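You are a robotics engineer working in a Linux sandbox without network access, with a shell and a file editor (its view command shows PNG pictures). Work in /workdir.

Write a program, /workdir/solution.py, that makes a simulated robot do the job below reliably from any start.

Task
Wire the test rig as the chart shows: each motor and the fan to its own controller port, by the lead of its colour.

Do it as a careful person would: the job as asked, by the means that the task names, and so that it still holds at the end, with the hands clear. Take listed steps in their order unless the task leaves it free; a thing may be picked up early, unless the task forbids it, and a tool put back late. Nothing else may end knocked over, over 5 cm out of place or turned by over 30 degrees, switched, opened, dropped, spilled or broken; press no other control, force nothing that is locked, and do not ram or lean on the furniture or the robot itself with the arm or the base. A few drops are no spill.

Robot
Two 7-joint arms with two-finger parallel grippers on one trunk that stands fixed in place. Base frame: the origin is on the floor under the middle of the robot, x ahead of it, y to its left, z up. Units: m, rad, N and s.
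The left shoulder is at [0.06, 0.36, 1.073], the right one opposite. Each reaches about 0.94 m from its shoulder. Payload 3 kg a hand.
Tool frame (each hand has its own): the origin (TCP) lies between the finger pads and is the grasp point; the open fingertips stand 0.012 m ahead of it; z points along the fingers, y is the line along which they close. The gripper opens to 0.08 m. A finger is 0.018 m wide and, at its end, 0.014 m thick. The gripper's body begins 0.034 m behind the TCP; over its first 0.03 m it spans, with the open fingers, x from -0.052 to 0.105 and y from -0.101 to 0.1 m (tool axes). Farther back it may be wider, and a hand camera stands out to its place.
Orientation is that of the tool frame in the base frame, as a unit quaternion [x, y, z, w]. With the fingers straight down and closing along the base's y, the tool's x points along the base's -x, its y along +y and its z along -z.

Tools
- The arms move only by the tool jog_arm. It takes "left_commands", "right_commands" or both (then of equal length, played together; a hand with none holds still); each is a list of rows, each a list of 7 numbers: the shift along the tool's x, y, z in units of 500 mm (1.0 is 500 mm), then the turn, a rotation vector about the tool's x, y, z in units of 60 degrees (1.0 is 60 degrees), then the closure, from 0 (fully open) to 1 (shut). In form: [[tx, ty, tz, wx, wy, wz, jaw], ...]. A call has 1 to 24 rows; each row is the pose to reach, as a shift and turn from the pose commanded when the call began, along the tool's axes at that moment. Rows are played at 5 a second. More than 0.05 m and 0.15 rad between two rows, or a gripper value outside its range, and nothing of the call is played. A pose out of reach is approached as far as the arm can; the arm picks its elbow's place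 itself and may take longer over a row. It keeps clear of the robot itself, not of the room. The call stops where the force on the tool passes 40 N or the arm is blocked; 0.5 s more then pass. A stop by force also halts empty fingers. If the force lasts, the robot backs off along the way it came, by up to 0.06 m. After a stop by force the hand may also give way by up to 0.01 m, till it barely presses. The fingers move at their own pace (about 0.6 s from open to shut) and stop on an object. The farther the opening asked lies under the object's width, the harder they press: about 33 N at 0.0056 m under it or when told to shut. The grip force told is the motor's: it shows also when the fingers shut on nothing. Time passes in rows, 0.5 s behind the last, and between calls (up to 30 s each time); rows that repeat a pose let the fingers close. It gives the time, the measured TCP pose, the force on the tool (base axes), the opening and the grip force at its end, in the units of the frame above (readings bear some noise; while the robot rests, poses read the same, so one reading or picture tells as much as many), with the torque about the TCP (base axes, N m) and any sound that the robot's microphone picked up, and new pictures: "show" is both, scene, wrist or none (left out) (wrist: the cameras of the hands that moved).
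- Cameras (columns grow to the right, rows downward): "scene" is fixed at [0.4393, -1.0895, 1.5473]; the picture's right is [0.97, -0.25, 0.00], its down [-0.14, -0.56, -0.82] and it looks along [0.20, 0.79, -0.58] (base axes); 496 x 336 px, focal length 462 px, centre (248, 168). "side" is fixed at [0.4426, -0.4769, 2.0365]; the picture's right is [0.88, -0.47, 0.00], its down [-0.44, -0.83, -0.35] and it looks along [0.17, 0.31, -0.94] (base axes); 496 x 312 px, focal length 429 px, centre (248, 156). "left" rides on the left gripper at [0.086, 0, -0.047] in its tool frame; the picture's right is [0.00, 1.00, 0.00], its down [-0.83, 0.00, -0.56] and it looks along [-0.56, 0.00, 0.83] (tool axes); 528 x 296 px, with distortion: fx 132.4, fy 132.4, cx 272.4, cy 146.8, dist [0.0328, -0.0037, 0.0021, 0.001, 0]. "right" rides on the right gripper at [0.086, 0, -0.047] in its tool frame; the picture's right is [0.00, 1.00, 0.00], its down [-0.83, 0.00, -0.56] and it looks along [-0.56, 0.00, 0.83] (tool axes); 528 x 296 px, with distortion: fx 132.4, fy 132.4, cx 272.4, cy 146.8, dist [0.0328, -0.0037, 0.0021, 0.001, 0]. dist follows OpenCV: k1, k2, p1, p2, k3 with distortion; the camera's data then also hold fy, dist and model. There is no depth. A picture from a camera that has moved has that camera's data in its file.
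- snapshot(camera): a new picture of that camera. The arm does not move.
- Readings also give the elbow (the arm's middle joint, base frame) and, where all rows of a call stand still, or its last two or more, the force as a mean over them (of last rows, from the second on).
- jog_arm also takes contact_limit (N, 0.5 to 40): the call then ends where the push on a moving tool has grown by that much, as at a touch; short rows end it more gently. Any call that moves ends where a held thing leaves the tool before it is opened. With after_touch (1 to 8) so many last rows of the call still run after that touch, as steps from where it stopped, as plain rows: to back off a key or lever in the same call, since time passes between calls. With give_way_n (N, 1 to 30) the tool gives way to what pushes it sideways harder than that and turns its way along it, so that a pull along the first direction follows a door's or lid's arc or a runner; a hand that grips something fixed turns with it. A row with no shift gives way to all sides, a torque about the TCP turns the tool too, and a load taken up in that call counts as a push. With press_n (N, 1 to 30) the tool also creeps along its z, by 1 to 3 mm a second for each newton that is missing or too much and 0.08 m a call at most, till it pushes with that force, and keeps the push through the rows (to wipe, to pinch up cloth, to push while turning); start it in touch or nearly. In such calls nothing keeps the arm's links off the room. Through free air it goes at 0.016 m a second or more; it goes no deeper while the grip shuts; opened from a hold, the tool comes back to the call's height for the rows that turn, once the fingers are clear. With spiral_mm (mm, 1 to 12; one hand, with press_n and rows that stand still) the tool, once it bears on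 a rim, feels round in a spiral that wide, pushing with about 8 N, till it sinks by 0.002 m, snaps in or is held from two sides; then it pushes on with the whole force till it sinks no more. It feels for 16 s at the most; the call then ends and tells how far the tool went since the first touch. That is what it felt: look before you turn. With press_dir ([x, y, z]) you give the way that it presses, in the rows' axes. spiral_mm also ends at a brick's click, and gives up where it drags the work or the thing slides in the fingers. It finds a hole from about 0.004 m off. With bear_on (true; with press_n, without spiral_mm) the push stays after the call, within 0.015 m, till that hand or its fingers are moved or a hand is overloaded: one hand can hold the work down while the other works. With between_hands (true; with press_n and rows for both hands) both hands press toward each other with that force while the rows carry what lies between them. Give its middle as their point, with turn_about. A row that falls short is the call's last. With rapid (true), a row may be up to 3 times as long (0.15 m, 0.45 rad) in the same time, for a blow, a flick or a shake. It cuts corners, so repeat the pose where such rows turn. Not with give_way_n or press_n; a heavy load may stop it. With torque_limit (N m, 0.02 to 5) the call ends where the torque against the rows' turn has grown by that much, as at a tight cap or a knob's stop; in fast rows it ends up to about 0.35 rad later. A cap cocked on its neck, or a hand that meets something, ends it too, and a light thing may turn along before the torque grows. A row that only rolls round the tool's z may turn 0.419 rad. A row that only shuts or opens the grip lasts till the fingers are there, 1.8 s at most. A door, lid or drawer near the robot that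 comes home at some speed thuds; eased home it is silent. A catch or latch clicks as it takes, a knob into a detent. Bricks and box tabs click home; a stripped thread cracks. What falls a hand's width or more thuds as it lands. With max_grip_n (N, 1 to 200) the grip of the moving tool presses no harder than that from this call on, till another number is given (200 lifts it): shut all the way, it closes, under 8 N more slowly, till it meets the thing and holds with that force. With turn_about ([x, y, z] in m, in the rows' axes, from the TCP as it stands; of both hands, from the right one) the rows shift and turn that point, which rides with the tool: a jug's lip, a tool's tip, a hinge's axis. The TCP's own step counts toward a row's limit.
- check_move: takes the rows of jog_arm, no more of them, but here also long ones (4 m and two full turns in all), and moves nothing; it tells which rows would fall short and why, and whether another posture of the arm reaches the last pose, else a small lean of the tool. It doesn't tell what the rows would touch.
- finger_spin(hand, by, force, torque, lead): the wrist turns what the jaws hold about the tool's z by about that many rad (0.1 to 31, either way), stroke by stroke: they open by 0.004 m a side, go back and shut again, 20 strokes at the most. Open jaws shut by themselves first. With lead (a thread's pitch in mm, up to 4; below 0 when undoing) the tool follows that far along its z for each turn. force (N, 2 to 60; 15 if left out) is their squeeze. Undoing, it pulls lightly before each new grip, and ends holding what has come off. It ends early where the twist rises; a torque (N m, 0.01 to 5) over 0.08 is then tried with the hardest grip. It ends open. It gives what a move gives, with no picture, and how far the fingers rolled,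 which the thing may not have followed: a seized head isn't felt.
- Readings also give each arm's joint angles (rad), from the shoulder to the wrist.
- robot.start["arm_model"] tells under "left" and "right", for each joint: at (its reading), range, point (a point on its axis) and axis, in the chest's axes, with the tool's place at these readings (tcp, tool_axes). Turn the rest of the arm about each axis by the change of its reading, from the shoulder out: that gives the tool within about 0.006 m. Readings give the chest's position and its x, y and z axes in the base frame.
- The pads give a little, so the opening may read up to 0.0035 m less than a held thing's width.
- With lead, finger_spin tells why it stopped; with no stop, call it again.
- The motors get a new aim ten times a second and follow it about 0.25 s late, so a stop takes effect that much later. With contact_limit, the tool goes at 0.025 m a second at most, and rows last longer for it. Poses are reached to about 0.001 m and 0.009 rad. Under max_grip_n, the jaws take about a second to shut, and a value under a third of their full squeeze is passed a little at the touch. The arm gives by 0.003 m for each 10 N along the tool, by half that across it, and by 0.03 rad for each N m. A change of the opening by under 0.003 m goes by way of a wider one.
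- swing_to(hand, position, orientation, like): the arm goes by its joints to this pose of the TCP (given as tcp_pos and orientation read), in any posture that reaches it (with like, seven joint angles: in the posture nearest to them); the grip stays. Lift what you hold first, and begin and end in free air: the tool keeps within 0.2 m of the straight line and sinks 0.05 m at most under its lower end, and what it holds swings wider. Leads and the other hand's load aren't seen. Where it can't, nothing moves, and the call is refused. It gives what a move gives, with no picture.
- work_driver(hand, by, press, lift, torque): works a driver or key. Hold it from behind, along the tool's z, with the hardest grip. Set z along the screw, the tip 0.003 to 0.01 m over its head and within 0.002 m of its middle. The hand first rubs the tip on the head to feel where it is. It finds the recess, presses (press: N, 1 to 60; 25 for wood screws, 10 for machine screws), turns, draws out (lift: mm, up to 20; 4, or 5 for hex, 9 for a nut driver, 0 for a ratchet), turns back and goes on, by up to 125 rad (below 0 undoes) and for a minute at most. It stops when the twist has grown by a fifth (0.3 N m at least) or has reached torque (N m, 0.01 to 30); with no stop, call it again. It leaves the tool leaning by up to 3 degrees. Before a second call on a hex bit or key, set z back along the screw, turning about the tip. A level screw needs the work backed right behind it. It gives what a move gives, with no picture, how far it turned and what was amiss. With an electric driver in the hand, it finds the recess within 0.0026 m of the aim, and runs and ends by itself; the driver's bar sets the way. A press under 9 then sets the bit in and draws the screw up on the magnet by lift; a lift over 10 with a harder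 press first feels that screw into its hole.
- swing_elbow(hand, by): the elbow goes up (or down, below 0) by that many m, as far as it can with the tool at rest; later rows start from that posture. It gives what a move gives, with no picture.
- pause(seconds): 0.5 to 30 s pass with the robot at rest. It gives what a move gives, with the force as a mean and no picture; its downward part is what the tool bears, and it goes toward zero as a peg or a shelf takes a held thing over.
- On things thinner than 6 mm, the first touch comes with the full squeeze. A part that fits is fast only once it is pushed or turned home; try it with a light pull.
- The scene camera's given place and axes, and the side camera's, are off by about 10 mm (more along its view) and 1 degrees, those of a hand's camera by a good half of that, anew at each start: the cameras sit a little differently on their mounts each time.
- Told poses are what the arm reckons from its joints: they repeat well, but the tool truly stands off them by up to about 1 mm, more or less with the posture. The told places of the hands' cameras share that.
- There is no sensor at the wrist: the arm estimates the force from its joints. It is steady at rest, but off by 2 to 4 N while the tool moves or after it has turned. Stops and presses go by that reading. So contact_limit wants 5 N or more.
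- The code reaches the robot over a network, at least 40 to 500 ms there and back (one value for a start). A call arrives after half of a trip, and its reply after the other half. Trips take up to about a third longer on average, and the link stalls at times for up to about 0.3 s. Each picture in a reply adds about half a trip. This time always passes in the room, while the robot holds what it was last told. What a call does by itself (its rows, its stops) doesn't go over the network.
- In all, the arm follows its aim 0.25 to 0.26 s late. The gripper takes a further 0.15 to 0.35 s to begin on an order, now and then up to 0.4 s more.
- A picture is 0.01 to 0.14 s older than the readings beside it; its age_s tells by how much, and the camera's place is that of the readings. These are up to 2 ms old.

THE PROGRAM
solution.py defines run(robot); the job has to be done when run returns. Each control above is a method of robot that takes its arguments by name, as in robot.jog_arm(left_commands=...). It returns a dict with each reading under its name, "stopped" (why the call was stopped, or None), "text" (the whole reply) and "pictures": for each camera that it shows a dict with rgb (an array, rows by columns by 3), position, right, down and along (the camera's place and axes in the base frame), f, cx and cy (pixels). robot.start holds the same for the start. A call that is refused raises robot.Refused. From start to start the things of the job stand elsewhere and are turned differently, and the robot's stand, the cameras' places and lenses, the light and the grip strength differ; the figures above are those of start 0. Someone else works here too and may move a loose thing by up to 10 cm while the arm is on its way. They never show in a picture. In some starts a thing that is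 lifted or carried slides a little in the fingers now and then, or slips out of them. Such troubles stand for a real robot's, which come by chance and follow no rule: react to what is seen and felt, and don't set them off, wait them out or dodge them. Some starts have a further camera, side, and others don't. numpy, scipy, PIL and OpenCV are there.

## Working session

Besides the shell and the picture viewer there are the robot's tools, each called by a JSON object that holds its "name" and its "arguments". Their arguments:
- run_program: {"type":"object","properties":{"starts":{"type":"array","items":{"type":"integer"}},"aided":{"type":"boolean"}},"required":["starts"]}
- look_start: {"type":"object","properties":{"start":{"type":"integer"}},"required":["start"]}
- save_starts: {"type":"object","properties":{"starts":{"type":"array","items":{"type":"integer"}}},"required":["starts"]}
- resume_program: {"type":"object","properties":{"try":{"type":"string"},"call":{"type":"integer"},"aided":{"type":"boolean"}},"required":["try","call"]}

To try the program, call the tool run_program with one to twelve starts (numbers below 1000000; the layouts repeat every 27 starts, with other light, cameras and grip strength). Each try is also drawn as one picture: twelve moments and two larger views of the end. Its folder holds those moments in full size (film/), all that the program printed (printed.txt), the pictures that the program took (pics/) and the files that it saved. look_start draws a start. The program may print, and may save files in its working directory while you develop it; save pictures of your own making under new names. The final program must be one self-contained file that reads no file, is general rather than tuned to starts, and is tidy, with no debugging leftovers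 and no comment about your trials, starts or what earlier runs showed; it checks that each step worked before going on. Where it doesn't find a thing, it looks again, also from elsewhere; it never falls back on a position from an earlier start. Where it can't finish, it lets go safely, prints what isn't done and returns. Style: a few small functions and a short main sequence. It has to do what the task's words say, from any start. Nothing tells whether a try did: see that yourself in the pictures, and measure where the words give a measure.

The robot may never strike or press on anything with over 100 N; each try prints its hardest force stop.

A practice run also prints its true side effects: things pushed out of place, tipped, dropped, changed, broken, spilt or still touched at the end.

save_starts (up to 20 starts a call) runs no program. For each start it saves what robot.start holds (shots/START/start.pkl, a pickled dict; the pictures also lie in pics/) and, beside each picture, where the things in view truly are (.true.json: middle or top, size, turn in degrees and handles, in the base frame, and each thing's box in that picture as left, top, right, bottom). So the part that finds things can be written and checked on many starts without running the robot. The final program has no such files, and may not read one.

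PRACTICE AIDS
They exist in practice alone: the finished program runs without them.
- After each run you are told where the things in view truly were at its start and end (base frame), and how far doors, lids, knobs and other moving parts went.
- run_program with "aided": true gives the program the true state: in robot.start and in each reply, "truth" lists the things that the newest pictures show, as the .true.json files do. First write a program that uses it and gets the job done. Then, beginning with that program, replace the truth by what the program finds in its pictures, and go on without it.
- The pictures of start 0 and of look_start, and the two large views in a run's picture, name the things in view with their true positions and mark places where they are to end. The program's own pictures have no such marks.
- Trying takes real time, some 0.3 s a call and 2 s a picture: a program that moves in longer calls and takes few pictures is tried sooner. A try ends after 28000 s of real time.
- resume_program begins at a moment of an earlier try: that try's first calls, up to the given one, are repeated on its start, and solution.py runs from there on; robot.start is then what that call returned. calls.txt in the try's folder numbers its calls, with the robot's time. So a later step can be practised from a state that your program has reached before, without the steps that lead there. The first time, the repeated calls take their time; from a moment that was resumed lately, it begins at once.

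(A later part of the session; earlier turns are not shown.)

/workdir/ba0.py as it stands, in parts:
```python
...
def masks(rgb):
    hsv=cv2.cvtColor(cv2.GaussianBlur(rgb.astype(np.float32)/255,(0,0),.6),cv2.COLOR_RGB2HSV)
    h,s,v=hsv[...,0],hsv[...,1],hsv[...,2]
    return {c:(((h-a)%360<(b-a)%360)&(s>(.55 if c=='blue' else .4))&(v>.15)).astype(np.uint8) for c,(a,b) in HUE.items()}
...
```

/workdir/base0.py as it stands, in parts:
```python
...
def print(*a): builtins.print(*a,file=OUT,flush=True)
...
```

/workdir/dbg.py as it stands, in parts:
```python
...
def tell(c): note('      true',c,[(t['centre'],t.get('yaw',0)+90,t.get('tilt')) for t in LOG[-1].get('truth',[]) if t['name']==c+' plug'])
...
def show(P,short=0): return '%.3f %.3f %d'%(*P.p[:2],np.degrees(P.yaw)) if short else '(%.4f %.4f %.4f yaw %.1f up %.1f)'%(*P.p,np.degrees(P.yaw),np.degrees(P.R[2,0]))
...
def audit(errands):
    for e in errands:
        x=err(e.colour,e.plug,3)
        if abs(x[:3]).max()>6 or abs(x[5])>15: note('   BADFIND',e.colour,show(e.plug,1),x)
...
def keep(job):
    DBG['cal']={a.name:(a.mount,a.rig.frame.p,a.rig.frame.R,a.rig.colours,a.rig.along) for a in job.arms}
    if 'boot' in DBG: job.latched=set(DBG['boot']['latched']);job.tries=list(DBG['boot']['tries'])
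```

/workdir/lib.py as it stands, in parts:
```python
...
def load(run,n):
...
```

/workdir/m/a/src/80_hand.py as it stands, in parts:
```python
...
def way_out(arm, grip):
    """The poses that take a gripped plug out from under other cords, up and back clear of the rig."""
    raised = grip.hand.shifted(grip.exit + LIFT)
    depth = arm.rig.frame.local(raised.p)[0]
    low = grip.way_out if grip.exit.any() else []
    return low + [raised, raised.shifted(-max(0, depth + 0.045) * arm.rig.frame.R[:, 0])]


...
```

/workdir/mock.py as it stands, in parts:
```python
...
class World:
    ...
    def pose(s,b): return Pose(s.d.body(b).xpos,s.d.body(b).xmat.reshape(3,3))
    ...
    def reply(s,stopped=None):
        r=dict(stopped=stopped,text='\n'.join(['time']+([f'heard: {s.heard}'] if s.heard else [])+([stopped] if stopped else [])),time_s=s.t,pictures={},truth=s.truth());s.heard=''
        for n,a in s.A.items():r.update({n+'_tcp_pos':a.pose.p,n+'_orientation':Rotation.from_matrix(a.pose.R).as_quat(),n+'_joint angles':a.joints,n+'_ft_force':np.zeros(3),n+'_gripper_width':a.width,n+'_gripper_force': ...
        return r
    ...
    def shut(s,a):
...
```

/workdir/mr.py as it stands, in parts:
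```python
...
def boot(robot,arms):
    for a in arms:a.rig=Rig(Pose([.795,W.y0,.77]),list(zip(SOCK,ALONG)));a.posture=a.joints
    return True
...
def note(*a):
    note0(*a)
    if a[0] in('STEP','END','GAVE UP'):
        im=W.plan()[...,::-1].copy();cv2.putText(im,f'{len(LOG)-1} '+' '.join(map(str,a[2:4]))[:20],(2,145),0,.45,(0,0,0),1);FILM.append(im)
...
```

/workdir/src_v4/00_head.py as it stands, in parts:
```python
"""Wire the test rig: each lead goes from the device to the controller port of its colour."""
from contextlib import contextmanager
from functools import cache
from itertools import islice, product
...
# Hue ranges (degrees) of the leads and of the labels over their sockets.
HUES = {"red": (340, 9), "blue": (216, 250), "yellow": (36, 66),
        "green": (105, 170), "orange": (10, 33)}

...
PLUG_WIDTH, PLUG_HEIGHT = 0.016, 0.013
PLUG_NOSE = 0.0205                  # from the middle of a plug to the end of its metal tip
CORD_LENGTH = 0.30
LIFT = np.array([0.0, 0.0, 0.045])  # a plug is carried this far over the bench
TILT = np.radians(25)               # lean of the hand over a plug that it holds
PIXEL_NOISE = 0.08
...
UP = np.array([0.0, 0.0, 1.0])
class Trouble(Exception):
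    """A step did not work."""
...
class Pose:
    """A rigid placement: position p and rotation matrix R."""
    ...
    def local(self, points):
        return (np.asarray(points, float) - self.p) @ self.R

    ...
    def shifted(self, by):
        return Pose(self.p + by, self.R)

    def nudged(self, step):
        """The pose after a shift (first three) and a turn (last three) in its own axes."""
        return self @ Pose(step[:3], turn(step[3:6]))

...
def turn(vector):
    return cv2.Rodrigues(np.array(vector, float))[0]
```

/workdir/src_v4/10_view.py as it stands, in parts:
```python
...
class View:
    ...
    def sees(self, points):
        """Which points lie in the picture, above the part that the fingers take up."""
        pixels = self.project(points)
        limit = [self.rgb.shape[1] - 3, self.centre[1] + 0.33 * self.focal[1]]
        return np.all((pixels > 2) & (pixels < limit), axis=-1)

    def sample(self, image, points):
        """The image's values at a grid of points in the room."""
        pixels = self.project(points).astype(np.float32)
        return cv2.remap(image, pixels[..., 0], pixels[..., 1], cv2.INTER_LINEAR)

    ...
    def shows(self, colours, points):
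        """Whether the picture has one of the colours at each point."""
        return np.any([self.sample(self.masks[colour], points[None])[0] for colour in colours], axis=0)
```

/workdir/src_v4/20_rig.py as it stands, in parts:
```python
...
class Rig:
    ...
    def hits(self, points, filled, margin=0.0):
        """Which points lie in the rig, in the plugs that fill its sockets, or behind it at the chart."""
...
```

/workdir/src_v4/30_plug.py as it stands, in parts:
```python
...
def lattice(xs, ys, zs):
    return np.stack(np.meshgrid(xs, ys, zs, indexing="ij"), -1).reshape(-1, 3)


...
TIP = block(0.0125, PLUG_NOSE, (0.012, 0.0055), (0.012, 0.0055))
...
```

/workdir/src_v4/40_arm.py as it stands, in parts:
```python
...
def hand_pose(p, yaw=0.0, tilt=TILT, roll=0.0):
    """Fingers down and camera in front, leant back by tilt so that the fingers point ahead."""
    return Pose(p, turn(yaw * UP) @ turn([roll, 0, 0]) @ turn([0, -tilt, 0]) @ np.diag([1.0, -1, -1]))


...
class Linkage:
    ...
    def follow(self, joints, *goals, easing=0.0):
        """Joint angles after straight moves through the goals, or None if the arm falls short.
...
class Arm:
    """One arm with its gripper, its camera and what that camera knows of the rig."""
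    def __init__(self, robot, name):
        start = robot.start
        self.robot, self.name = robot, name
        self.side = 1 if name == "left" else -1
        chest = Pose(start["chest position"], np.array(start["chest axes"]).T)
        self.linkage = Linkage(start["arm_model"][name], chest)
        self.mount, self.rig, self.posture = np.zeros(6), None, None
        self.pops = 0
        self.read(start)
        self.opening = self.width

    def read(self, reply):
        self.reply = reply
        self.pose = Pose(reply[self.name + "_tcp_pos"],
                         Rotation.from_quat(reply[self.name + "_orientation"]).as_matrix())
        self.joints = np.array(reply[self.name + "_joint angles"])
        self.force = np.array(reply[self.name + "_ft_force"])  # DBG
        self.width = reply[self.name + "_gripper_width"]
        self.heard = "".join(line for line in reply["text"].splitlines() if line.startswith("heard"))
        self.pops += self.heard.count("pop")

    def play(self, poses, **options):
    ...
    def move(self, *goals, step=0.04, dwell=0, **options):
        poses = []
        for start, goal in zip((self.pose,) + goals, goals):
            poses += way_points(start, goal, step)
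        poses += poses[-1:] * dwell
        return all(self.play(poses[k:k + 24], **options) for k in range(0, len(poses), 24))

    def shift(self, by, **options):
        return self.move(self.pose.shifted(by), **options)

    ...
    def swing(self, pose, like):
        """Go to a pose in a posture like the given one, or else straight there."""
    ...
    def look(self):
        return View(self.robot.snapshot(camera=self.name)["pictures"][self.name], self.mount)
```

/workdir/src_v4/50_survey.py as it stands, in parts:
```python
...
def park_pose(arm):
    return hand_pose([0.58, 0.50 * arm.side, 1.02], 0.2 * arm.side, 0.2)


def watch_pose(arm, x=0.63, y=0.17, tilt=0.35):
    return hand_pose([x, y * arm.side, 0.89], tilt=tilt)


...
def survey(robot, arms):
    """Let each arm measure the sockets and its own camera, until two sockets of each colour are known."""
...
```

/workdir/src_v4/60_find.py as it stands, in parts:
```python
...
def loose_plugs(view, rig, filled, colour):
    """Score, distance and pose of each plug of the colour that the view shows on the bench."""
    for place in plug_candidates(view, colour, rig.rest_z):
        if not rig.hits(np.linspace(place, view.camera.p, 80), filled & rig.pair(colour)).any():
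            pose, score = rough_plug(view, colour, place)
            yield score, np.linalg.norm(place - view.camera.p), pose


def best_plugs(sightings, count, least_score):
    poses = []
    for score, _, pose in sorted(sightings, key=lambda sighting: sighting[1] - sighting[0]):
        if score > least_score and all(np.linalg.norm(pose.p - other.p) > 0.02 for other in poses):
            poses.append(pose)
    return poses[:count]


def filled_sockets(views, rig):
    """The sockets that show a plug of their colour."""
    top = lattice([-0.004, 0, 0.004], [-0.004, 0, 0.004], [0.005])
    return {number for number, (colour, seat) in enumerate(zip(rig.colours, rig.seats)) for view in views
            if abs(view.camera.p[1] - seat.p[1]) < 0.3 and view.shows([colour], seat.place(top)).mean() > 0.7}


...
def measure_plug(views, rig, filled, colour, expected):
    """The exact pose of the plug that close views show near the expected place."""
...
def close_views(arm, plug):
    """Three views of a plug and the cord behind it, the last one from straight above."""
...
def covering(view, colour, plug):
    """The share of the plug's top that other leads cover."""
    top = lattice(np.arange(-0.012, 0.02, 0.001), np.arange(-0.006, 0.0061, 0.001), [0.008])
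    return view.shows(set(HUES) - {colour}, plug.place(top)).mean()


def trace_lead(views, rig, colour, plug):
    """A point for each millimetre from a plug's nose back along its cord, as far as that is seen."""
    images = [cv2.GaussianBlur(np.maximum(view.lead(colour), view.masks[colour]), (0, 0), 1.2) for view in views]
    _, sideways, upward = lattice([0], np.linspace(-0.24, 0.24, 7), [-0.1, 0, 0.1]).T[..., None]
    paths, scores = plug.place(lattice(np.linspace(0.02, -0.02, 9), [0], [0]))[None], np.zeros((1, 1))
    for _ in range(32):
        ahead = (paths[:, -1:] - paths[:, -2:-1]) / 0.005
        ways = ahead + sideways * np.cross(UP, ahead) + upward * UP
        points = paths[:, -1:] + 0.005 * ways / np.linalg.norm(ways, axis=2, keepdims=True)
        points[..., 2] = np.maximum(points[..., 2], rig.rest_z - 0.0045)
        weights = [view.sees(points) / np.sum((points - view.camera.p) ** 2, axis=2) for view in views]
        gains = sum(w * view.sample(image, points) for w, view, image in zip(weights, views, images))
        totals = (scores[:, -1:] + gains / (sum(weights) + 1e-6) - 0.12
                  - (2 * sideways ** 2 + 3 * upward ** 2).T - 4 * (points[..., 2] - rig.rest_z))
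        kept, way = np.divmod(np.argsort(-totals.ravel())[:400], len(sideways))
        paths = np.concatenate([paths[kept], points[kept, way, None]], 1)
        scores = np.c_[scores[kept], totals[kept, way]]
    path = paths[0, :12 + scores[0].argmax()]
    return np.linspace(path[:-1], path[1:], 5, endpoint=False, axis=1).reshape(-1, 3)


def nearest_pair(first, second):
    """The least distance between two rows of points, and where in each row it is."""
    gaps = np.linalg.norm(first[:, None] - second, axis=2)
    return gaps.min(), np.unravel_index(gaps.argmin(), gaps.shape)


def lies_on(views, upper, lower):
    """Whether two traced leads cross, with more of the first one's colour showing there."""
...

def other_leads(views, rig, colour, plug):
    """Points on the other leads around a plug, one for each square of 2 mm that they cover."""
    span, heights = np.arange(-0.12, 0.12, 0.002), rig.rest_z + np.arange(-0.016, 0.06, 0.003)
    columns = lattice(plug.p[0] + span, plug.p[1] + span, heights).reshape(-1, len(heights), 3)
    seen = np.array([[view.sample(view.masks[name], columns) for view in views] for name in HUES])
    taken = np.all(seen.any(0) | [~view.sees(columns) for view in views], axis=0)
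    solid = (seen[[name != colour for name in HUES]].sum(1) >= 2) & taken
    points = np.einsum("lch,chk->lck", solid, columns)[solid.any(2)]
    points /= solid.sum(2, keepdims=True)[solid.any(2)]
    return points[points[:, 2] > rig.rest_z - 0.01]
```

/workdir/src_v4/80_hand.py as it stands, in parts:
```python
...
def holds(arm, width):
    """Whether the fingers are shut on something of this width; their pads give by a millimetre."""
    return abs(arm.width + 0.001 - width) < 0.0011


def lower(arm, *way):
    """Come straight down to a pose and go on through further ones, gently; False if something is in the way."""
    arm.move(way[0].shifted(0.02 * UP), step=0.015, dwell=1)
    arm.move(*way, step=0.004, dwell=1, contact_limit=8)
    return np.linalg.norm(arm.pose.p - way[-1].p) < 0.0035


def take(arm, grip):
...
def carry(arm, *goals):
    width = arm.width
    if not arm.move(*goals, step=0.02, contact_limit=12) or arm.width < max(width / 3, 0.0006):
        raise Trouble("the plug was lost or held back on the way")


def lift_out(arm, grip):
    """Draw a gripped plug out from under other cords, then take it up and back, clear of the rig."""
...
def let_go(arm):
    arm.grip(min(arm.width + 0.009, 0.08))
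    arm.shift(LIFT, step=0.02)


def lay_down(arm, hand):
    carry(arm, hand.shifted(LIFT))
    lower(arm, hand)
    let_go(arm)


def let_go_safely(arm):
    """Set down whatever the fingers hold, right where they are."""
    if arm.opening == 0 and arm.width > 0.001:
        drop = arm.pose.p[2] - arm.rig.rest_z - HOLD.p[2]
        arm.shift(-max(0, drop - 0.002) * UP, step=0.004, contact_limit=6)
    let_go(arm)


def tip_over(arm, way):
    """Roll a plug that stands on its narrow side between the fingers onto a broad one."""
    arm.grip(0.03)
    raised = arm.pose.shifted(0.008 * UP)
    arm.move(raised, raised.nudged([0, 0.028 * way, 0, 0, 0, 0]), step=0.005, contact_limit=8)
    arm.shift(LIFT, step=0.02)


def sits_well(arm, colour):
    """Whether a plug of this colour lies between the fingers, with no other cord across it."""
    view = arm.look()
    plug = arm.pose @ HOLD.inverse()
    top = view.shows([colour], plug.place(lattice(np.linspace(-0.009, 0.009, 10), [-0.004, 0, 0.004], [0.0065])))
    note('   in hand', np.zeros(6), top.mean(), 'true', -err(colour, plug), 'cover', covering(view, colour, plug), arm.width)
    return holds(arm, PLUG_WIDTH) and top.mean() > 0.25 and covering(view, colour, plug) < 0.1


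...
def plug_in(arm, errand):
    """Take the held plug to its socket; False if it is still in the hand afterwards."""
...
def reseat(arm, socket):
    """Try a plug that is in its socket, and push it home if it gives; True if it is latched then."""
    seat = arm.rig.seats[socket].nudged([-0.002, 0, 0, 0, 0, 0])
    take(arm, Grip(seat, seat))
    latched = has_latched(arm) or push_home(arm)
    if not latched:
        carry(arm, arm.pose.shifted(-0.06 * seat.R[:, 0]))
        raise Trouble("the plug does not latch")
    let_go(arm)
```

```bash
cd /workdir && python - <<'E'
import re
def sub(f,a,b,n=1):
    s=open(f).read(); assert s.count(a)>=1,(f,a); open(f,'w').write(s.replace(a,b) if n==0 else s.replace(a,b,n))
f='src/00_head.py'
sub(f,'''from contextlib import contextmanager
''','''from collections import Counter, defaultdict
from contextlib import contextmanager
from dataclasses import dataclass, field, replace
''')
sub(f,'"yellow": (36, 66)','"yellow": (37, 66)');sub(f,'"orange": (10, 33)','"orange": (10, 36)')
sub(f,'CORD_LENGTH = 0.30\n','CORD_LENGTH = 0.30\nLEAD_LENGTH = CORD_LENGTH + 4 * PLUG_NOSE\n')
f='src/40_arm.py'
sub(f,'        self.pops = 0\n','');sub(f,'        self.pops += self.heard.count("pop")\n','')
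f='src/60_find.py'
sub(f,'def trace_lead(views, rig, colour, plug):','def trace_lead(views, rig, colour, plug, length):')
sub(f,'for _ in range(32):','while 0.005 * paths.shape[1] < length:')
s=open(f).read();s=s[:s.index('def other_leads')]+'''def other_leads(views, rig, colour, around):
    """For each other lead, a point on it for every square of 2 mm that it covers around a place."""
    span, heights = np.arange(-0.12, 0.12, 0.002), rig.rest_z + np.arange(-0.016, 0.06, 0.003)
    columns = lattice(around[0] + span, around[1] + span, heights).reshape(-1, len(heights), 3)
    seen = {name: np.array([view.sample(view.masks[name], columns) for view in views]) for name in HUES}
    taken = np.all((sum(seen.values()) > 0) | [~view.sees(columns) for view in views], axis=0)
    leads = {}
    for name in set(HUES) - {colour}:
        solid = ((seen[name].sum(0) >= 2) & taken)[..., None]
        points = (solid * columns).sum(1) / np.maximum(solid.sum(1), 1)
        leads[name] = points[points[:, 2] > rig.rest_z - 0.01]
    return leads


''';open(f,'w').write(s)

f='src/80_hand.py'
sub(f,'''    arm.grip(min(arm.width + 0.009, 0.08))
    arm.shift(LIFT, step=0.02)


def lay_down(arm, hand):
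    carry(arm, hand.shifted(LIFT))
    lower(arm, hand)
    let_go(arm)
''','''    """Open a little among the leads, and wide above them so that no cord stays caught in the fingers."""
    arm.grip(max(arm.width + 0.002, 0.024))
    arm.shift(LIFT, step=0.02)
    arm.grip(0.05)


def lay_down(arm, hand):
    carry(arm, hand.shifted(LIFT))
    lower(arm, hand)
''')
E
cat > src/70_plan.py <<'E'
# ---------------------------------------------------------------- which plug goes where

def place_on(cord, length):
    """The level pose that far along a cord, facing the way back to its beginning."""
    run = np.r_[0, np.cumsum(np.linalg.norm(np.diff(cord, axis=0), axis=1))]
    before, here, after = np.transpose([np.interp(length + np.array([-0.005, 0, 0.005]), run, x) for x in cord.T])
    dx, dy, _ = before - after
    return Pose(here, turn(np.arctan2(dy, dx) * UP))


def cord_between(first, second):
    """Points along the cord of a lead whose plugs have these poses, and the length that it lacks."""
    t = np.linspace(0, 1, 40)[:, None]
    weights = np.hstack([(1 - t) ** 3, 3 * t * (1 - t) ** 2, 3 * t * t * (1 - t), t ** 3])
    curves = [weights @ np.r_[first.place([[-PLUG_NOSE, 0, 0], [-reach, 0, 0]]),
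                              second.place([[-reach, 0, 0], [-PLUG_NOSE, 0, 0]])]
              for reach in np.arange(0.08, 0.3, 0.01)]
    spare = CORD_LENGTH - np.linalg.norm(np.diff(curves, axis=1), axis=2).sum(1)
    return curves[abs(spare).argmin()], max(0, -spare[0])


@cache
def loop_of(rig, colour):
    """The outline from above of the loop that a lead makes when it is wired."""
    first, second = (rig.seats[number] for number in rig.pair(colour))
    points = [first.place([0.05, 0, 0]), *cord_between(first, second)[0], second.place([0.05, 0, 0])]
    return np.float32([point[:2] for point in points])


def enclosure(rig, colour, plug):
    """From 0 to 1, how far a plug on the bench lies within a lead's loop."""
    ends = plug.place([[-PLUG_NOSE, 0, 0], [PLUG_NOSE, 0, 0]])[:, :2]
    depth = max(cv2.pointPolygonTest(loop_of(rig, colour), end, True) for end in ends)
    return np.interp(depth, [-0.025, 0.015], [0, 1])


@dataclass(eq=False)
class Errand:
    """A loose plug with its socket and the pose of the lead's other plug.

    Costs are counted roughly in extra steps that the job would take."""

    rig: Rig
    socket: int
    plug: Pose
    partner: Pose
    aside: bool = False                     # it is only to be laid out of the other leads' way
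    hidden: bool = False                    # it is to be found and drawn out by its cord
    trace: np.ndarray = None
    unseen: float = 0.0                     # length of the lead ahead of the trace
    lies_on: set = field(default_factory=set)

    @property
    def colour(self):
        return self.rig.colours[self.socket]

    @property
    def side(self):
        return 1 if self.socket == min(self.rig.pair(self.colour)) else -1

    def follow_cord(self, views):
        """Trace the cord from the plug, or from the other plug up to where a hidden one must be."""
        if self.hidden:
            self.trace = trace_lead(views, self.rig, self.colour, self.partner, LEAD_LENGTH)[::-1]
            self.plug, self.unseen = place_on(self.trace, PLUG_NOSE), LEAD_LENGTH - 0.001 * len(self.trace)
        else:
            self.trace = trace_lead(views, self.rig, self.colour, self.plug, 0.21)

    def twist(self, place):
        """How much too near the other plug, or how far past it, this place would bring the plug."""
        return max(0, 0.08 + self.side * place.local(self.partner.p)[1])

    def link_cost(self, other):
        """The cost of bringing the plug up from under the other lead and over to its socket.

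        Unless that lies within the other's loop, the two get linked, the tighter the farther apart they end."""
        own, theirs = (self.rig.along[list(self.rig.pair(colour))] for colour in (self.colour, other))
        outside = not theirs.min() < self.rig.along[self.socket] < theirs.max()
        return W_OUT * outside + W_LINK * max(0, own.min() - theirs.max(), theirs.min() - own.max())

    def hindrance(self, other, place=None):
        """The cost of wiring the other lead while the plug lies where it is, or at that place."""
        return enclosure(self.rig, other, place or self.plug) * (W_LOOP + self.link_cost(other))

    def hinders(self, other):
        return 0 if other == self.colour else self.hindrance(other) + W_TOP * (other in self.lies_on)

    def nuisance(self, place, cord, rivals):
        """How much the plug and its cord would be in the rival plugs' way there."""
        return sum(self.hindrance(rival.colour, place) + W_TOP * (nearest_pair(cord, rival.trace[::4])[0] < 0.012)
                   for rival in rivals)


def errands_for(rig, filled, colour, plugs):
    """Pair the loose plugs of a lead with its empty sockets, left with left."""
    pair = rig.pair(colour)
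    leftward = sum((plug.R[:, 1] for plug in plugs), rig.frame.R[:, 1])
    plugs = sorted(plugs, key=lambda plug: -plug.p @ leftward)
    ends = plugs + [rig.seats[number] for number in pair & filled]
    return [Errand(rig, *facts) for facts in zip(sorted(pair - filled), plugs, ends[::-1])]


def resting_places(errand, views, used, rivals):
    """Spots for the plug, the best first: beside the lead's other plug, not yet used and free of cords.

    With rivals, only spots where it is clearly less in their way than it is now."""
    rig = errand.rig
    room = lattice(np.arange(-0.045, 0.03, 0.003), np.arange(-0.024, 0.025, 0.003), [0.004])
    beside = rig.frame.local(errand.partner.p)[1] + 0.11 * errand.side
    wanted = np.clip(rig.along[errand.socket], beside - 0.03, beside + 0.03)
    bearable = errand.nuisance(errand.plug, errand.trace[:190:8], rivals) - 1 if rivals else 0
    spots = []
    for back, aside in product(np.arange(0, 0.1, 0.015), np.arange(-0.15, 0.151, 0.015)):
        spot = Pose([*rig.frame.place([-0.08 - back, wanted + aside, 0])[:2], rig.rest_z + 0.002], rig.frame.R)
        cord, lack = cord_between(spot, errand.partner)
        nuisance = errand.nuisance(spot, np.r_[[spot.p], cord[:20]], rivals)
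        if nuisance <= bearable and errand.twist(spot) < 0.025:
            points = np.r_[spot.place(room), np.linspace(cord[:19], cord[1:20], 8).reshape(-1, 3)]
            clutter = np.mean([view.shows(set(HUES) - {errand.colour}, points) for view in views])
            way = np.hypot(back, aside) + 0.3 * np.linalg.norm(spot.p - errand.plug.p)
            way += 0.04 * sum(np.linalg.norm(spot.p - other.p) < 0.025 for other in used)
            spots.append((0.7 * clutter + 3 * (lack + errand.twist(spot)) + way + 0.05 * nuisance, spot))
    return [spot for _, spot in sorted(spots, key=lambda pair: pair[0])]


W_LINK, W_LOOP, W_TOP, W_ASIDE, W_START, W_TWIST, W_GAP, W_NEAR, W_LACK = 30, 1.0, 3.0, 1.3, 2.0, 20, 1.0, 5, 8
W_OUT, W_CLUT = 0.5, 1.6


E
cat > src/75_grip.py <<'E'
# ---------------------------------------------------------------- how to take a plug

FINGERTIPS = lattice([-0.009, 0.009], [-0.022, 0.022], [0.012])
HAND = np.concatenate([lattice([-0.009, 0, 0.009], np.linspace(-0.025, 0.025, 7), [0.012, 0.004, -0.004, -0.012]),
                       lattice([-0.021, 0, 0.021], np.linspace(-0.102, 0.102, 21), [-0.034, -0.05]),
                       lattice([-0.052], [-0.03, 0, 0.03], [-0.05]),
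                       lattice([0.072, 0.108], [-0.022, 0.022], [-0.04])])
STANCES = [(0, TILT, 0), (0, 0, 0), (np.pi, 0, 0), (0, TILT, -0.2), (0, TILT, 0.2)]    # yaw, tilt, roll
SKEWS = (0, -0.2, 0.2, -0.4, 0.4)
ENTRIES = [(0, 0), (0, 0.02), (0, -0.02), (-0.025, 0), (0, 0.035), (0, -0.035)]


def grip_pose(clearance, yaw=0.0, tilt=TILT, roll=0.0):
    """The hand in the frame of a plug, with the fingertips that far over the bench."""
    hand = hand_pose([-0.0095 * np.sin(tilt), 0, 0], yaw, tilt, roll)
    return hand.shifted((clearance - PLUG_HEIGHT / 2 - hand.place(FINGERTIPS)[:, 2].min()) * UP)


# The hold that puts a plug in; its fingertips pass over a cord that lies beside the plug.
HOLD = grip_pose(0.0045)


class Grip:
    """A way to take a plug, by its body or by the cord that far behind its middle.

    Fingers that are set askew turn the plug into line as they shut. Where other cords hang over the
    place, the fingers come down at an entry beside it and go in low. They leave low too: by the entry,
    or else by a pull that draws the plug out from under those cords."""

    def __init__(self, plug, place, behind=0.0, stance=STANCES[0], skew=0.0, entry=(0, 0), pull=0.0):
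        self.behind = behind
        self.can_plug_in = not behind and stance == STANCES[0]
        self.hold = grip_pose(0.0015 if behind or stance[2] else 0.0045, *stance)
        self.hand = place @ Pose(R=turn(skew * UP)) @ self.hold
        self.opening = (0.013 if behind else 0.022) + 0.02 * abs(skew)
        self.entry = turn((place.yaw + skew) * UP) @ [*entry, 0]
        self.exit = pull * (place.p - plug.p) * [1, 1, 0] / behind if pull else self.entry
        self.skim = 0.012 * (1 + abs(place.R[2, 0])) if entry[1] else 0.003
        self.way_in = [self.hand.shifted(self.skim * UP + by) for by in (self.entry, 0)]
        self.way_out = [self.hand.shifted(0.003 * UP + by) for by in (0, self.exit)] if pull else self.way_in[::-1]
        self.load = np.linspace(place.p, plug.place([PLUG_NOSE - 0.004, 0, 0]), 12)
        self.effort = (5 * behind + abs(skew) + 6 * np.hypot(*entry) + 3 * pull
                       + 0.1 * stance[0] + 0.5 * (TILT - stance[1]) + 3 * abs(stance[2]))

    def clutter(self, others):
        """How much the other leads, given as points, are in the way of the fingers and of what they lift."""
        tips = self.hand.place(FINGERTIPS)
        sole = Pose([*tips.mean(0)[:2], tips[:, 2].min()], turn(self.hand.yaw * UP))
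        size = np.array([0.013, self.opening / 2 + 0.016])
        at_grip, at_entry, at_exit = (np.clip((size - abs(sole.local(others - by)[:, :2])).min(1) / 0.005, 0, 1)
                                      for by in (0, self.entry, 0.7 * self.exit))
        gaps = np.linalg.norm(((others - self.exit)[:, None] - self.load)[..., :2], axis=2).min(1)
        rise = others[:, 2] - sole.p[2]
        pinched = np.interp(rise, [-0.002, 0.002, self.skim + 0.002, self.skim + 0.005], [0.1, 1, 1, 0.1])
        return W_CLUT * (0.04 * at_grip @ pinched + 0.03 * at_entry @ (rise > self.skim - 0.002) + 0.005 * at_exit @ (rise > 0)
                + 0.05 * np.sum((gaps < 0.009) & (others[:, 2] > self.load[:, 2].mean())))

    def hand_for(self, spot, partner):
        """The pose of the hand that lays the plug on that spot."""
        if self.behind:
            place = place_on(cord_between(spot, partner)[0], self.behind - PLUG_NOSE)
            spot = Pose([*place.p[:2], spot.p[2]], place.R)
        return spot @ self.hold


def passes_under(trace, points):
    """The lengths along a traced lead at which some of the points lie over it."""
    offsets = points[:, None] - trace
    over = (np.linalg.norm(offsets[..., :2], axis=2) < 0.003) & (offsets[..., 2] > 0.003)
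    return 0.001 * np.flatnonzero(over.any(0))


def grip_places(errand, leads):
    """Places to take a lead: the pose, the distance behind the plug's middle, the pull that frees the
    plug from the rig and from cords that cross over it, and the cost of those that cross farther back."""
    under = {colour: passes_under(errand.trace, points) for colour, points in leads.items()}
    crossings = np.concatenate(list(under.values()))
    at_rig = errand.rig.frame.local(errand.trace[0])[0] + 0.015

    def links(length):
        return 1.5 * sum(errand.link_cost(colour) for colour in under if np.any(under[colour] > length))

    if not errand.hidden:
        yield errand.plug, 0, 0, links(0.028)
    for length in (0.05, 0.06, 0.07, 0.085, 0.105, 0.125, 0.145, 0.165, 0.19):
        if length + 0.01 < 0.001 * len(errand.trace):
            place, behind = place_on(errand.trace, length), errand.unseen + length - PLUG_NOSE
            place.p[2] = max(errand.rig.rest_z, place.p[2] - 0.002)
            pull = errand.unseen + max(0, at_rig, *crossings[crossings < length] + 0.01)
            slack = CORD_LENGTH + 0.01 - behind - np.linalg.norm(place.p - errand.partner.p)
            yield place, behind, np.clip(slack, 0, pull), links(length)


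def grips_on(errand, views):
    """Cost and grip for each sensible way to take the plug that the views show."""
    leads = other_leads(views, errand.rig, errand.colour, errand.trace[:150].mean(0))
    others = np.concatenate(list(leads.values()))
    DBG['others'] = others  # DBG
    for (place, behind, pull, links), stance, skew in product(grip_places(errand, leads), STANCES, SKEWS):
        least = np.inf
        for entry in ENTRIES:
            grip = Grip(errand.plug, place, behind, stance, skew * (1.8 if behind else 1), entry, pull)
            clutter = grip.clutter(others)
            if clutter < least:
                yield grip.effort + clutter + links, grip
            least = min(least, clutter)
            if clutter < 0.1:
                break


def can_visit(arm, filled, *hands):
    """Whether the arm can come down to each of these poses in turn without touching the rig."""
    if any(arm.rig.hits(hand.place(HAND), filled, 0.003).any() for hand in hands):
        return False
    path = [pose for hand in hands for pose in (hand.shifted(LIFT), hand, hand.shifted(LIFT))]
    return arm.linkage.follow(arm.joints, *path) is not None


E
cat > src/90_job.py <<'E'
# ---------------------------------------------------------------- the job

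# Places (x, y outwards) to look from, one after the other, and the least score of a plug seen by then.
LOOKOUTS = [(0.63, 0.17, 1.2), (0.56, 0.20, 1.2), (0.66, 0.13, 1.2), (0.62, 0.36, 1.2), (0.59, 0.13, 0.95)]
MOST_STEPS, MOST_SETBACKS = 60, 9


class Job:
    """What is known of the wiring so far, and the choice of the next thing to do."""

    def __init__(self, arms):
        self.arms, self.rig = arms, arms[0].rig
        self.sockets = set(range(len(self.rig.seats)))
        self.filled, self.latched = set(), set()
        self.views, self.errands = [], []
        self.tries, self.setbacks, self.used_spots = Counter(), Counter(), defaultdict(list)
        self.bad_hands, self.laid_ready = [], None

    def look_over(self):
        """Find the filled sockets and the loose plugs, from further places while one is missing."""
        self.views, sightings, were_filled = [], defaultdict(list), self.filled
        for x, y, least_score in LOOKOUTS:
            for arm in self.arms:
                arm.move(watch_pose(arm, x, y))
                self.views.append(arm.look())
            self.filled = filled_sockets(self.views, self.rig) & set(self.tries)
            self.errands = []
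            for colour in HUES:
                for view in self.views[-2:]:
                    sightings[colour] += loose_plugs(view, self.rig, self.filled | were_filled, colour)
                plugs = best_plugs(sightings[colour], len(self.rig.pair(colour) - self.filled), least_score)
                self.errands += errands_for(self.rig, self.filled, colour, plugs)
            note('LOOK filled', sorted(self.filled), [(e.colour[0], e.socket, show(e.plug, 1)) for e in self.errands]); audit(self.errands)
            if len(self.errands) + len(self.filled) == len(self.sockets):
                break
            note('   MISSING', set(range(10)) - self.filled - {e.socket for e in self.errands})
        self.latched &= self.filled
        for errand in self.errands:
            errand.follow_cord(self.views[:2])
        for errand in self.errands:
            errand.lies_on = {rival.colour for rival in self.rivals(errand)
                              if lies_on(self.views[:2], errand.trace, rival.trace)}

    def view_of(self, errand):
        return min(self.views, key=lambda view: np.linalg.norm(view.camera.p - errand.plug.p))

    def rivals(self, errand):
        return [other for other in self.errands if other.colour != errand.colour]

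    def obstacles(self, colour):
        return sum(errand.hinders(colour) for errand in self.errands)

    def wiring_cost(self, errand):
        """Wiring a plug now is bad where it would bury other plugs, drag other leads or twist its own."""
        seat = self.rig.seats[errand.socket]
        cord, lack = cord_between(seat, errand.partner)
        gaps = np.array([nearest_pair(cord[:, :2], rival.plug.p[None, :2])[0] for rival in self.rivals(errand)])
        buries = any(np.linalg.norm(seat.local(other.plug.p)[:2] / [0.06, 0.04]) < 1
                     for other in self.errands if other.socket != errand.socket)
        return (self.obstacles(errand.colour) - 0.3 * len(errand.lies_on)
                + 5 * buries + W_GAP * np.exp(-(gaps / 0.03) ** 2).sum()
                + W_LACK * lack + W_TWIST * errand.twist(seat) + W_NEAR * (errand.partner.p - errand.plug.p) @ seat.R[:, 0]
                - W_START * len(self.rig.pair(errand.colour) & self.filled) - (errand.socket == self.laid_ready))

    def aside_cost(self, errand):
        """Laying a plug aside is worth a step where it lies free and little else holds up the lead that it hinders."""
        rivals = self.rivals(errand)
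        left_over = [self.obstacles(rival.colour) - errand.hinders(rival.colour)
                     for rival in rivals if errand.hinders(rival.colour) > 0.5]
        return (W_ASIDE + 0.3 * min(left_over, default=30) + 2 * len(self.used_spots[errand.socket])
                + W_TOP * sum(errand.colour in rival.lies_on for rival in rivals)
                + 10 * max(0, 0.12 + self.rig.seats[errand.socket].local(errand.plug.p)[0]))

    def cost(self, errand):
        """Drawing a plug out by its cord is the last resort, and the next thing after three setbacks."""
        if errand.hidden:
            cost = -5 if self.setbacks[errand.socket] % 4 == 3 else 100
        else:
            cost = 5 * covering(self.view_of(errand), errand.colour, errand.plug)
            cost += self.aside_cost(errand) if errand.aside else self.wiring_cost(errand)
        return cost + 0.25 * self.tries[errand.socket] ** 2

    def options(self):
        ends = {socket: self.rig.seats[socket] for socket in self.filled}
        for errand in self.errands:
            ends[errand.socket] = errand.plug
            yield from (errand, replace(errand, aside=True))
        for socket in self.sockets - self.filled:
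            for other in self.rig.pair(self.rig.colours[socket]) & set(ends) - {socket}:
                yield Errand(self.rig, socket, None, ends[other], hidden=True)

    def find_spot(self, arm, errand, grip, spots):
        """The first good spot where the arm can lay the plug down with this grip, or None."""
        for spot, share in product(spots[:1] + spots[5:60:10], (0.2, 0.5, 0.75)):
            spot = spot.nudged([0, 0, 0, 0, 0, share * errand.plug.yaw])
            if can_visit(arm, self.filled, grip.hand, grip.hand_for(spot, errand.partner)):
                return spot
        return None

    def plan(self, arm, errand, views):
        """A cost, a grip, whether the plug can go straight in with it, and a spot to lay it otherwise."""
        rivals = self.rivals(errand) if errand.aside else []
        spots = resting_places(errand, self.views[:2], self.used_spots[errand.socket], rivals)
        grips = []
        for cost, grip in grips_on(errand, views):
            failures = sum(np.linalg.norm(grip.hand.p - hand.p) < 0.008 for hand in self.bad_hands)
            grips.append((cost + failures + 0.7 * (not errand.aside and not grip.can_plug_in), grip))
        reachable = ((cost, grip) for cost, grip in sorted(grips, key=lambda pair: pair[0])
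                     if can_visit(arm, self.filled, grip.way_in[0], grip.hand, grip.way_out[-1]))
        for cost, grip in islice(reachable, 12):
            spot = self.find_spot(arm, errand, grip, spots)
            straight_in = (grip.can_plug_in and not errand.aside
                           and can_visit(arm, self.filled, grip.hand, arm.rig.seats[errand.socket] @ HOLD))
            if straight_in or spot:
                return cost + (not straight_in), grip, straight_in, spot or errand.plug
        return np.inf, None, False, None

    def choose(self):
        for errand in sorted(self.options(), key=self.cost):
            errand.follow_cord(self.views)
            middle = errand.plug.p[1] + self.rig.seats[errand.socket].p[1]
            costs = [self.plan(arm, errand, [self.view_of(errand)])[0] - 2 * arm.side * middle for arm in self.arms]
            if min(costs) < np.inf:
                return self.arms[np.argmin(costs)], errand
        raise Trouble("no loose plug is in sight and within reach")

    def attend(self, arm, errand):
        """Put the plug in, or else lay it down out of the way or where that can be done next time."""
        errand.aside and note('   ASIDE'); errand.hidden and note('   FISH', errand.unseen)  # DBG
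        views = close_views(arm, errand.plug)
        if not errand.hidden:
            errand.plug = measure_plug(views, arm.rig, self.filled, errand.colour, errand.plug.p)
        errand.follow_cord(views + self.views * errand.hidden)
        c, grip, straight_in, spot = self.plan(arm, errand, views)
        if grip is None:
            raise Trouble(f"the {errand.colour} plug cannot be gripped")
        note('   GRIP', 'c%.2f e%.2f k%.2f' % (c, grip.effort, grip.clutter(DBG['others'])), 'yaw%.0f' % np.degrees(grip.hand.yaw), 'cord%.0f' % (grip.behind * -1e3) if grip.behind else '', 'entry%s' % (grip.entry[:2] * 1e3).round() if grip.entry.any() else '', 'PULL%s' % (grip.exit[:2] * 1e3).round() if grip.exit is not grip.entry else '', 'STAGE ' + show(spot, 1) if not straight_in else '')
        self.bad_hands.append(grip.hand)
        take(arm, grip)
        lift_out(arm, grip)
        self.bad_hands.pop()
        if straight_in and holds(arm, PLUG_WIDTH) and plug_in(arm, errand):
            self.filled.add(errand.socket)
            note('   OK')
            return
        straight_in and note('   NOT IN')  # DBG
        lay_down(arm, grip.hand_for(spot, errand.partner), (-1) ** self.tries[errand.socket])
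        self.used_spots[errand.socket].append(spot)
        self.laid_ready = None if errand.aside else errand.socket

    @contextmanager
    def turn_of(self, arm, socket):
        """Clear the way for one arm's work on a socket, and bring it back empty-handed whatever happens."""
        note('CHECK' if socket in self.filled else 'STEP', arm.name, self.rig.colours[socket], socket, 't', arm.reply['time_s'], [(e.socket, ''.join(c[0] for c in e.lies_on), round(float(self.cost(e)), 1), round(float(self.cost(replace(e, aside=True))), 1)) for e in self.errands])
        if self.tries.total() >= MOST_STEPS or self.setbacks[socket] >= MOST_SETBACKS:
            raise Trouble("too many tries have failed")
        self.tries[socket] += 1
        self.laid_ready = None
        for other in set(self.arms) - {arm}:
            other.move(park_pose(other))
        try:
            yield
            self.setbacks[socket] = 0
        except Trouble as trouble:
            note('   TROUBLE', trouble)
            self.setbacks[socket] += 1
            let_go_safely(arm)
        tell(self.rig.colours[socket])
        withdraw(arm)

    def wire_one(self):
        self.latched.clear()
        arm, errand = self.choose()
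        with self.turn_of(arm, errand.socket):
            self.attend(arm, errand)

    def try_latches(self):
        """Work on one lead can prise another's plug loose, so each is tried again once all are in."""
        for socket in sorted(self.filled - self.latched):
            arm = max(self.arms, key=lambda arm: arm.side * self.rig.seats[socket].p[1])
            with self.turn_of(arm, socket):
                reseat(arm, socket)
                self.latched.add(socket)

    def undone(self):
        sockets = self.sockets - self.filled or self.sockets - self.latched
        return [colour for colour in HUES if self.rig.pair(colour) & sockets]


@spied
def run(robot):
    arms = [Arm(robot, "left"), Arm(robot, "right")]
    undone = list(HUES)
    try:
        boot(robot, arms) or survey(robot, arms)
        job = Job(arms)
        keep(job)
        job.look_over()
        while undone := job.undone():
            if job.filled == job.sockets:
                job.try_latches()
            else:
                job.wire_one()
            job.look_over()
        note('END', job.tries.total() - 10)
    except (Trouble, robot.Refused) as trouble:
        print(f"Not wired: {', '.join(undone)} ({trouble}).")
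        note('GAVE UP', undone, trouble)
    for arm in arms:
        arm.move(park_pose(arm))
E
python - <<'E'
def sub(f,a,b,n=1):
    s=open(f).read(); assert s.count(a)>=1,(f,a); open(f,'w').write(s.replace(a,b,n))
f='/workdir/src/80_hand.py'
sub(f,'''def lay_down(arm, hand):
    carry(arm, hand.shifted(LIFT))
    lower(arm, hand)
''','''def lay_down(arm, hand, way):
    """Put the plug on the bench; if it is held by its broad sides, tip it over that way to lie flat."""
    carry(arm, hand.shifted(LIFT))
    lower(arm, hand)
    if holds(arm, PLUG_HEIGHT):
        note('   TIP OVER')
        arm.grip(0.03)
        raised = arm.pose.shifted(0.006 * UP)
        arm.move(raised, raised.nudged([0, 0.028 * way, 0, 0, 0, 0]), step=0.005, contact_limit=8)
    let_go(arm)
''')
s=open(f).read();a=s.index('def tip_over');b=s.index('def sits_well')
s=s[:a]+'''def withdraw(arm):
    arm.move(arm.pose.shifted(0.035 * UP), watch_pose(arm))
    if abs(arm.joints - arm.posture).max() > 0.15:
        arm.swing(watch_pose(arm), arm.posture)


'''+s[b:]
s=s.replace('; True if it is latched then."""','."""')
open(f,'w').write(s)
sub('/workdir/dbg.py',"job.latched=set(DBG['boot']['latched']);job.tries=list(DBG['boot']['tries'])","job.tries=Counter(DBG['boot']['tries'])")
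E
cat sm.py; cat mkboot.py; (python mr.py src t 43,79 & python mr.py src t 84,117; wait); cat m/t/{43,79,84,117}/res
```

```text
import sys,re
def out(l):
    if not re.fullmatch(r'\[\d+\] \w \w+ \d: @\S+ \S+ \S+ w1[45]\.\d held\([^)]*\) push \d+s\([^)]*\) OK|',l):print(re.sub(r"( MISSING \{[^}]*\})+",r"\1",re.sub(r" held\([^)]*\) push 0s\([^)]*\)| BADFIND[^]]*\]","",l)))
for d in sys.argv[1:]:
    print('==',d);line=''
    for l in open(f'runs/{d}/out.txt'):
        m=re.match(r'\[(\d+)\]\s+(.*)',l)
        if not m: line+='\n'+l.rstrip();continue
        n,t=m.groups();t=re.sub(r'\s+',' ',t)
        if t.startswith('STEP'):out(line);w=t.split();line=f'[{n}] {w[1][0].upper()} {w[2]} {w[3]}:'
        elif t.startswith('fit'):
            m=re.match(r'fit \((\S+) (\S+) (\S+) yaw (\S+) up (\S+)\) (\S+) cover (\S+) err (.*)',t);g=m.groups()
            line+=' @%.3f %.3f %.0f°'%(float(g[0]),float(g[1]),float(g[3]))
            if float(g[2])>.748 or abs(float(g[4]))>3:line+=f' z{g[2]} up{g[4]}'
            if float(g[5])>.25:line+=' mis%.2f'%float(g[5])
            if float(g[6])>.02:line+=' cov%.2f'%float(g[6])
            e=[float(x) for x in g[7].strip('[]').split()]
            if max(map(abs,e[:3]))>2.2 or max(map(abs,e[3:]))>5:line+=' ERR'+g[7]
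        elif t.startswith('down'):
            z=float(re.findall(r'-?\d+\.?\d*',t)[2])
            if abs(z)>1.8:line+=' dz%.1f'%z
        elif t.startswith('width'):line+=' w%.1f'%(float(t.split()[1])*1e3)
        elif t.startswith('in hand'):
            v=[float(x) for x in re.findall(r'-?\d+\.?\d*(?:e-?\d+)?',t)]
            line+=' held(%.1f %.1f %.0f°)'%(v[7],v[9],v[11])+(' top%.2f'%v[6] if v[6]<.6 else '')
            if v[13]>.03:line+=' hcov%.2f'%v[13]
        elif t.startswith('pushed'):
            v=[float(x) for x in re.findall(r'-?\d+\.?\d*',t)];line+=' push %.0fs(%.1f %.1f %.1f)'%tuple(v[:4])
        elif t.startswith('tug'):line+=' '+t[:9] if float(t.split()[1])>.4 else ''
        elif t.startswith('GRIP'):line+='' if re.match(r'GRIP c0.[02]0 e0.[02]0 k0.00 yaw-?\d+ *$',t) else t[4:]
        elif t.startswith('>>'):
            if 'snap' in t and 'sank' in t:continue
            line+=f' <{n}:'+t[3:].replace('; the commanded pose is now the measured one','').replace('stopped in row','row').replace('the force on the tool changed by as much as was asked; the commanded pose now lies on the row\'s line, as far along as the tool got','touch').replace(' (left hand)','').replace(' (right hand)','')[:150]+'>'
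        elif t.startswith(('LOOK','free fit','true','left mount','right mount')):pass
        else:line+=' '+t[:140]
    out(line)
import sys,pickle
D=pickle.load(open(f'runs/{sys.argv[1]}/dbg.pkl','rb'))
pickle.dump(dict(cal=D['cal'],latched=[int(c) for c in sys.argv[2]],tries=[int(c) for c in sys.argv[-1]]),open('boot.pkl','wb'))
43 CRASH 1 0 0 0 3s 
79 CRASH 1 0 0 0 3s 
84 CRASH 1 0 0 0 3s 
117 CRASH 1 0 0 0 3s 
```

```bash
cd /workdir && tail -8 m/t/43/out.txt
```

```text
  File "src/90_job.py", line 139, in attend
    take(arm, grip)
    ~~~~^^^^^^^^^^^
  File "src/80_hand.py", line 24, in take
    caught = 0.0012 < arm.width < 0.0045 if grip.by_cord else holds(arm, PLUG_WIDTH) or holds(arm, PLUG_HEIGHT)
                                            ^^^^^^^^^^^^
AttributeError: 'Grip' object has no attribute 'by_cord'
```

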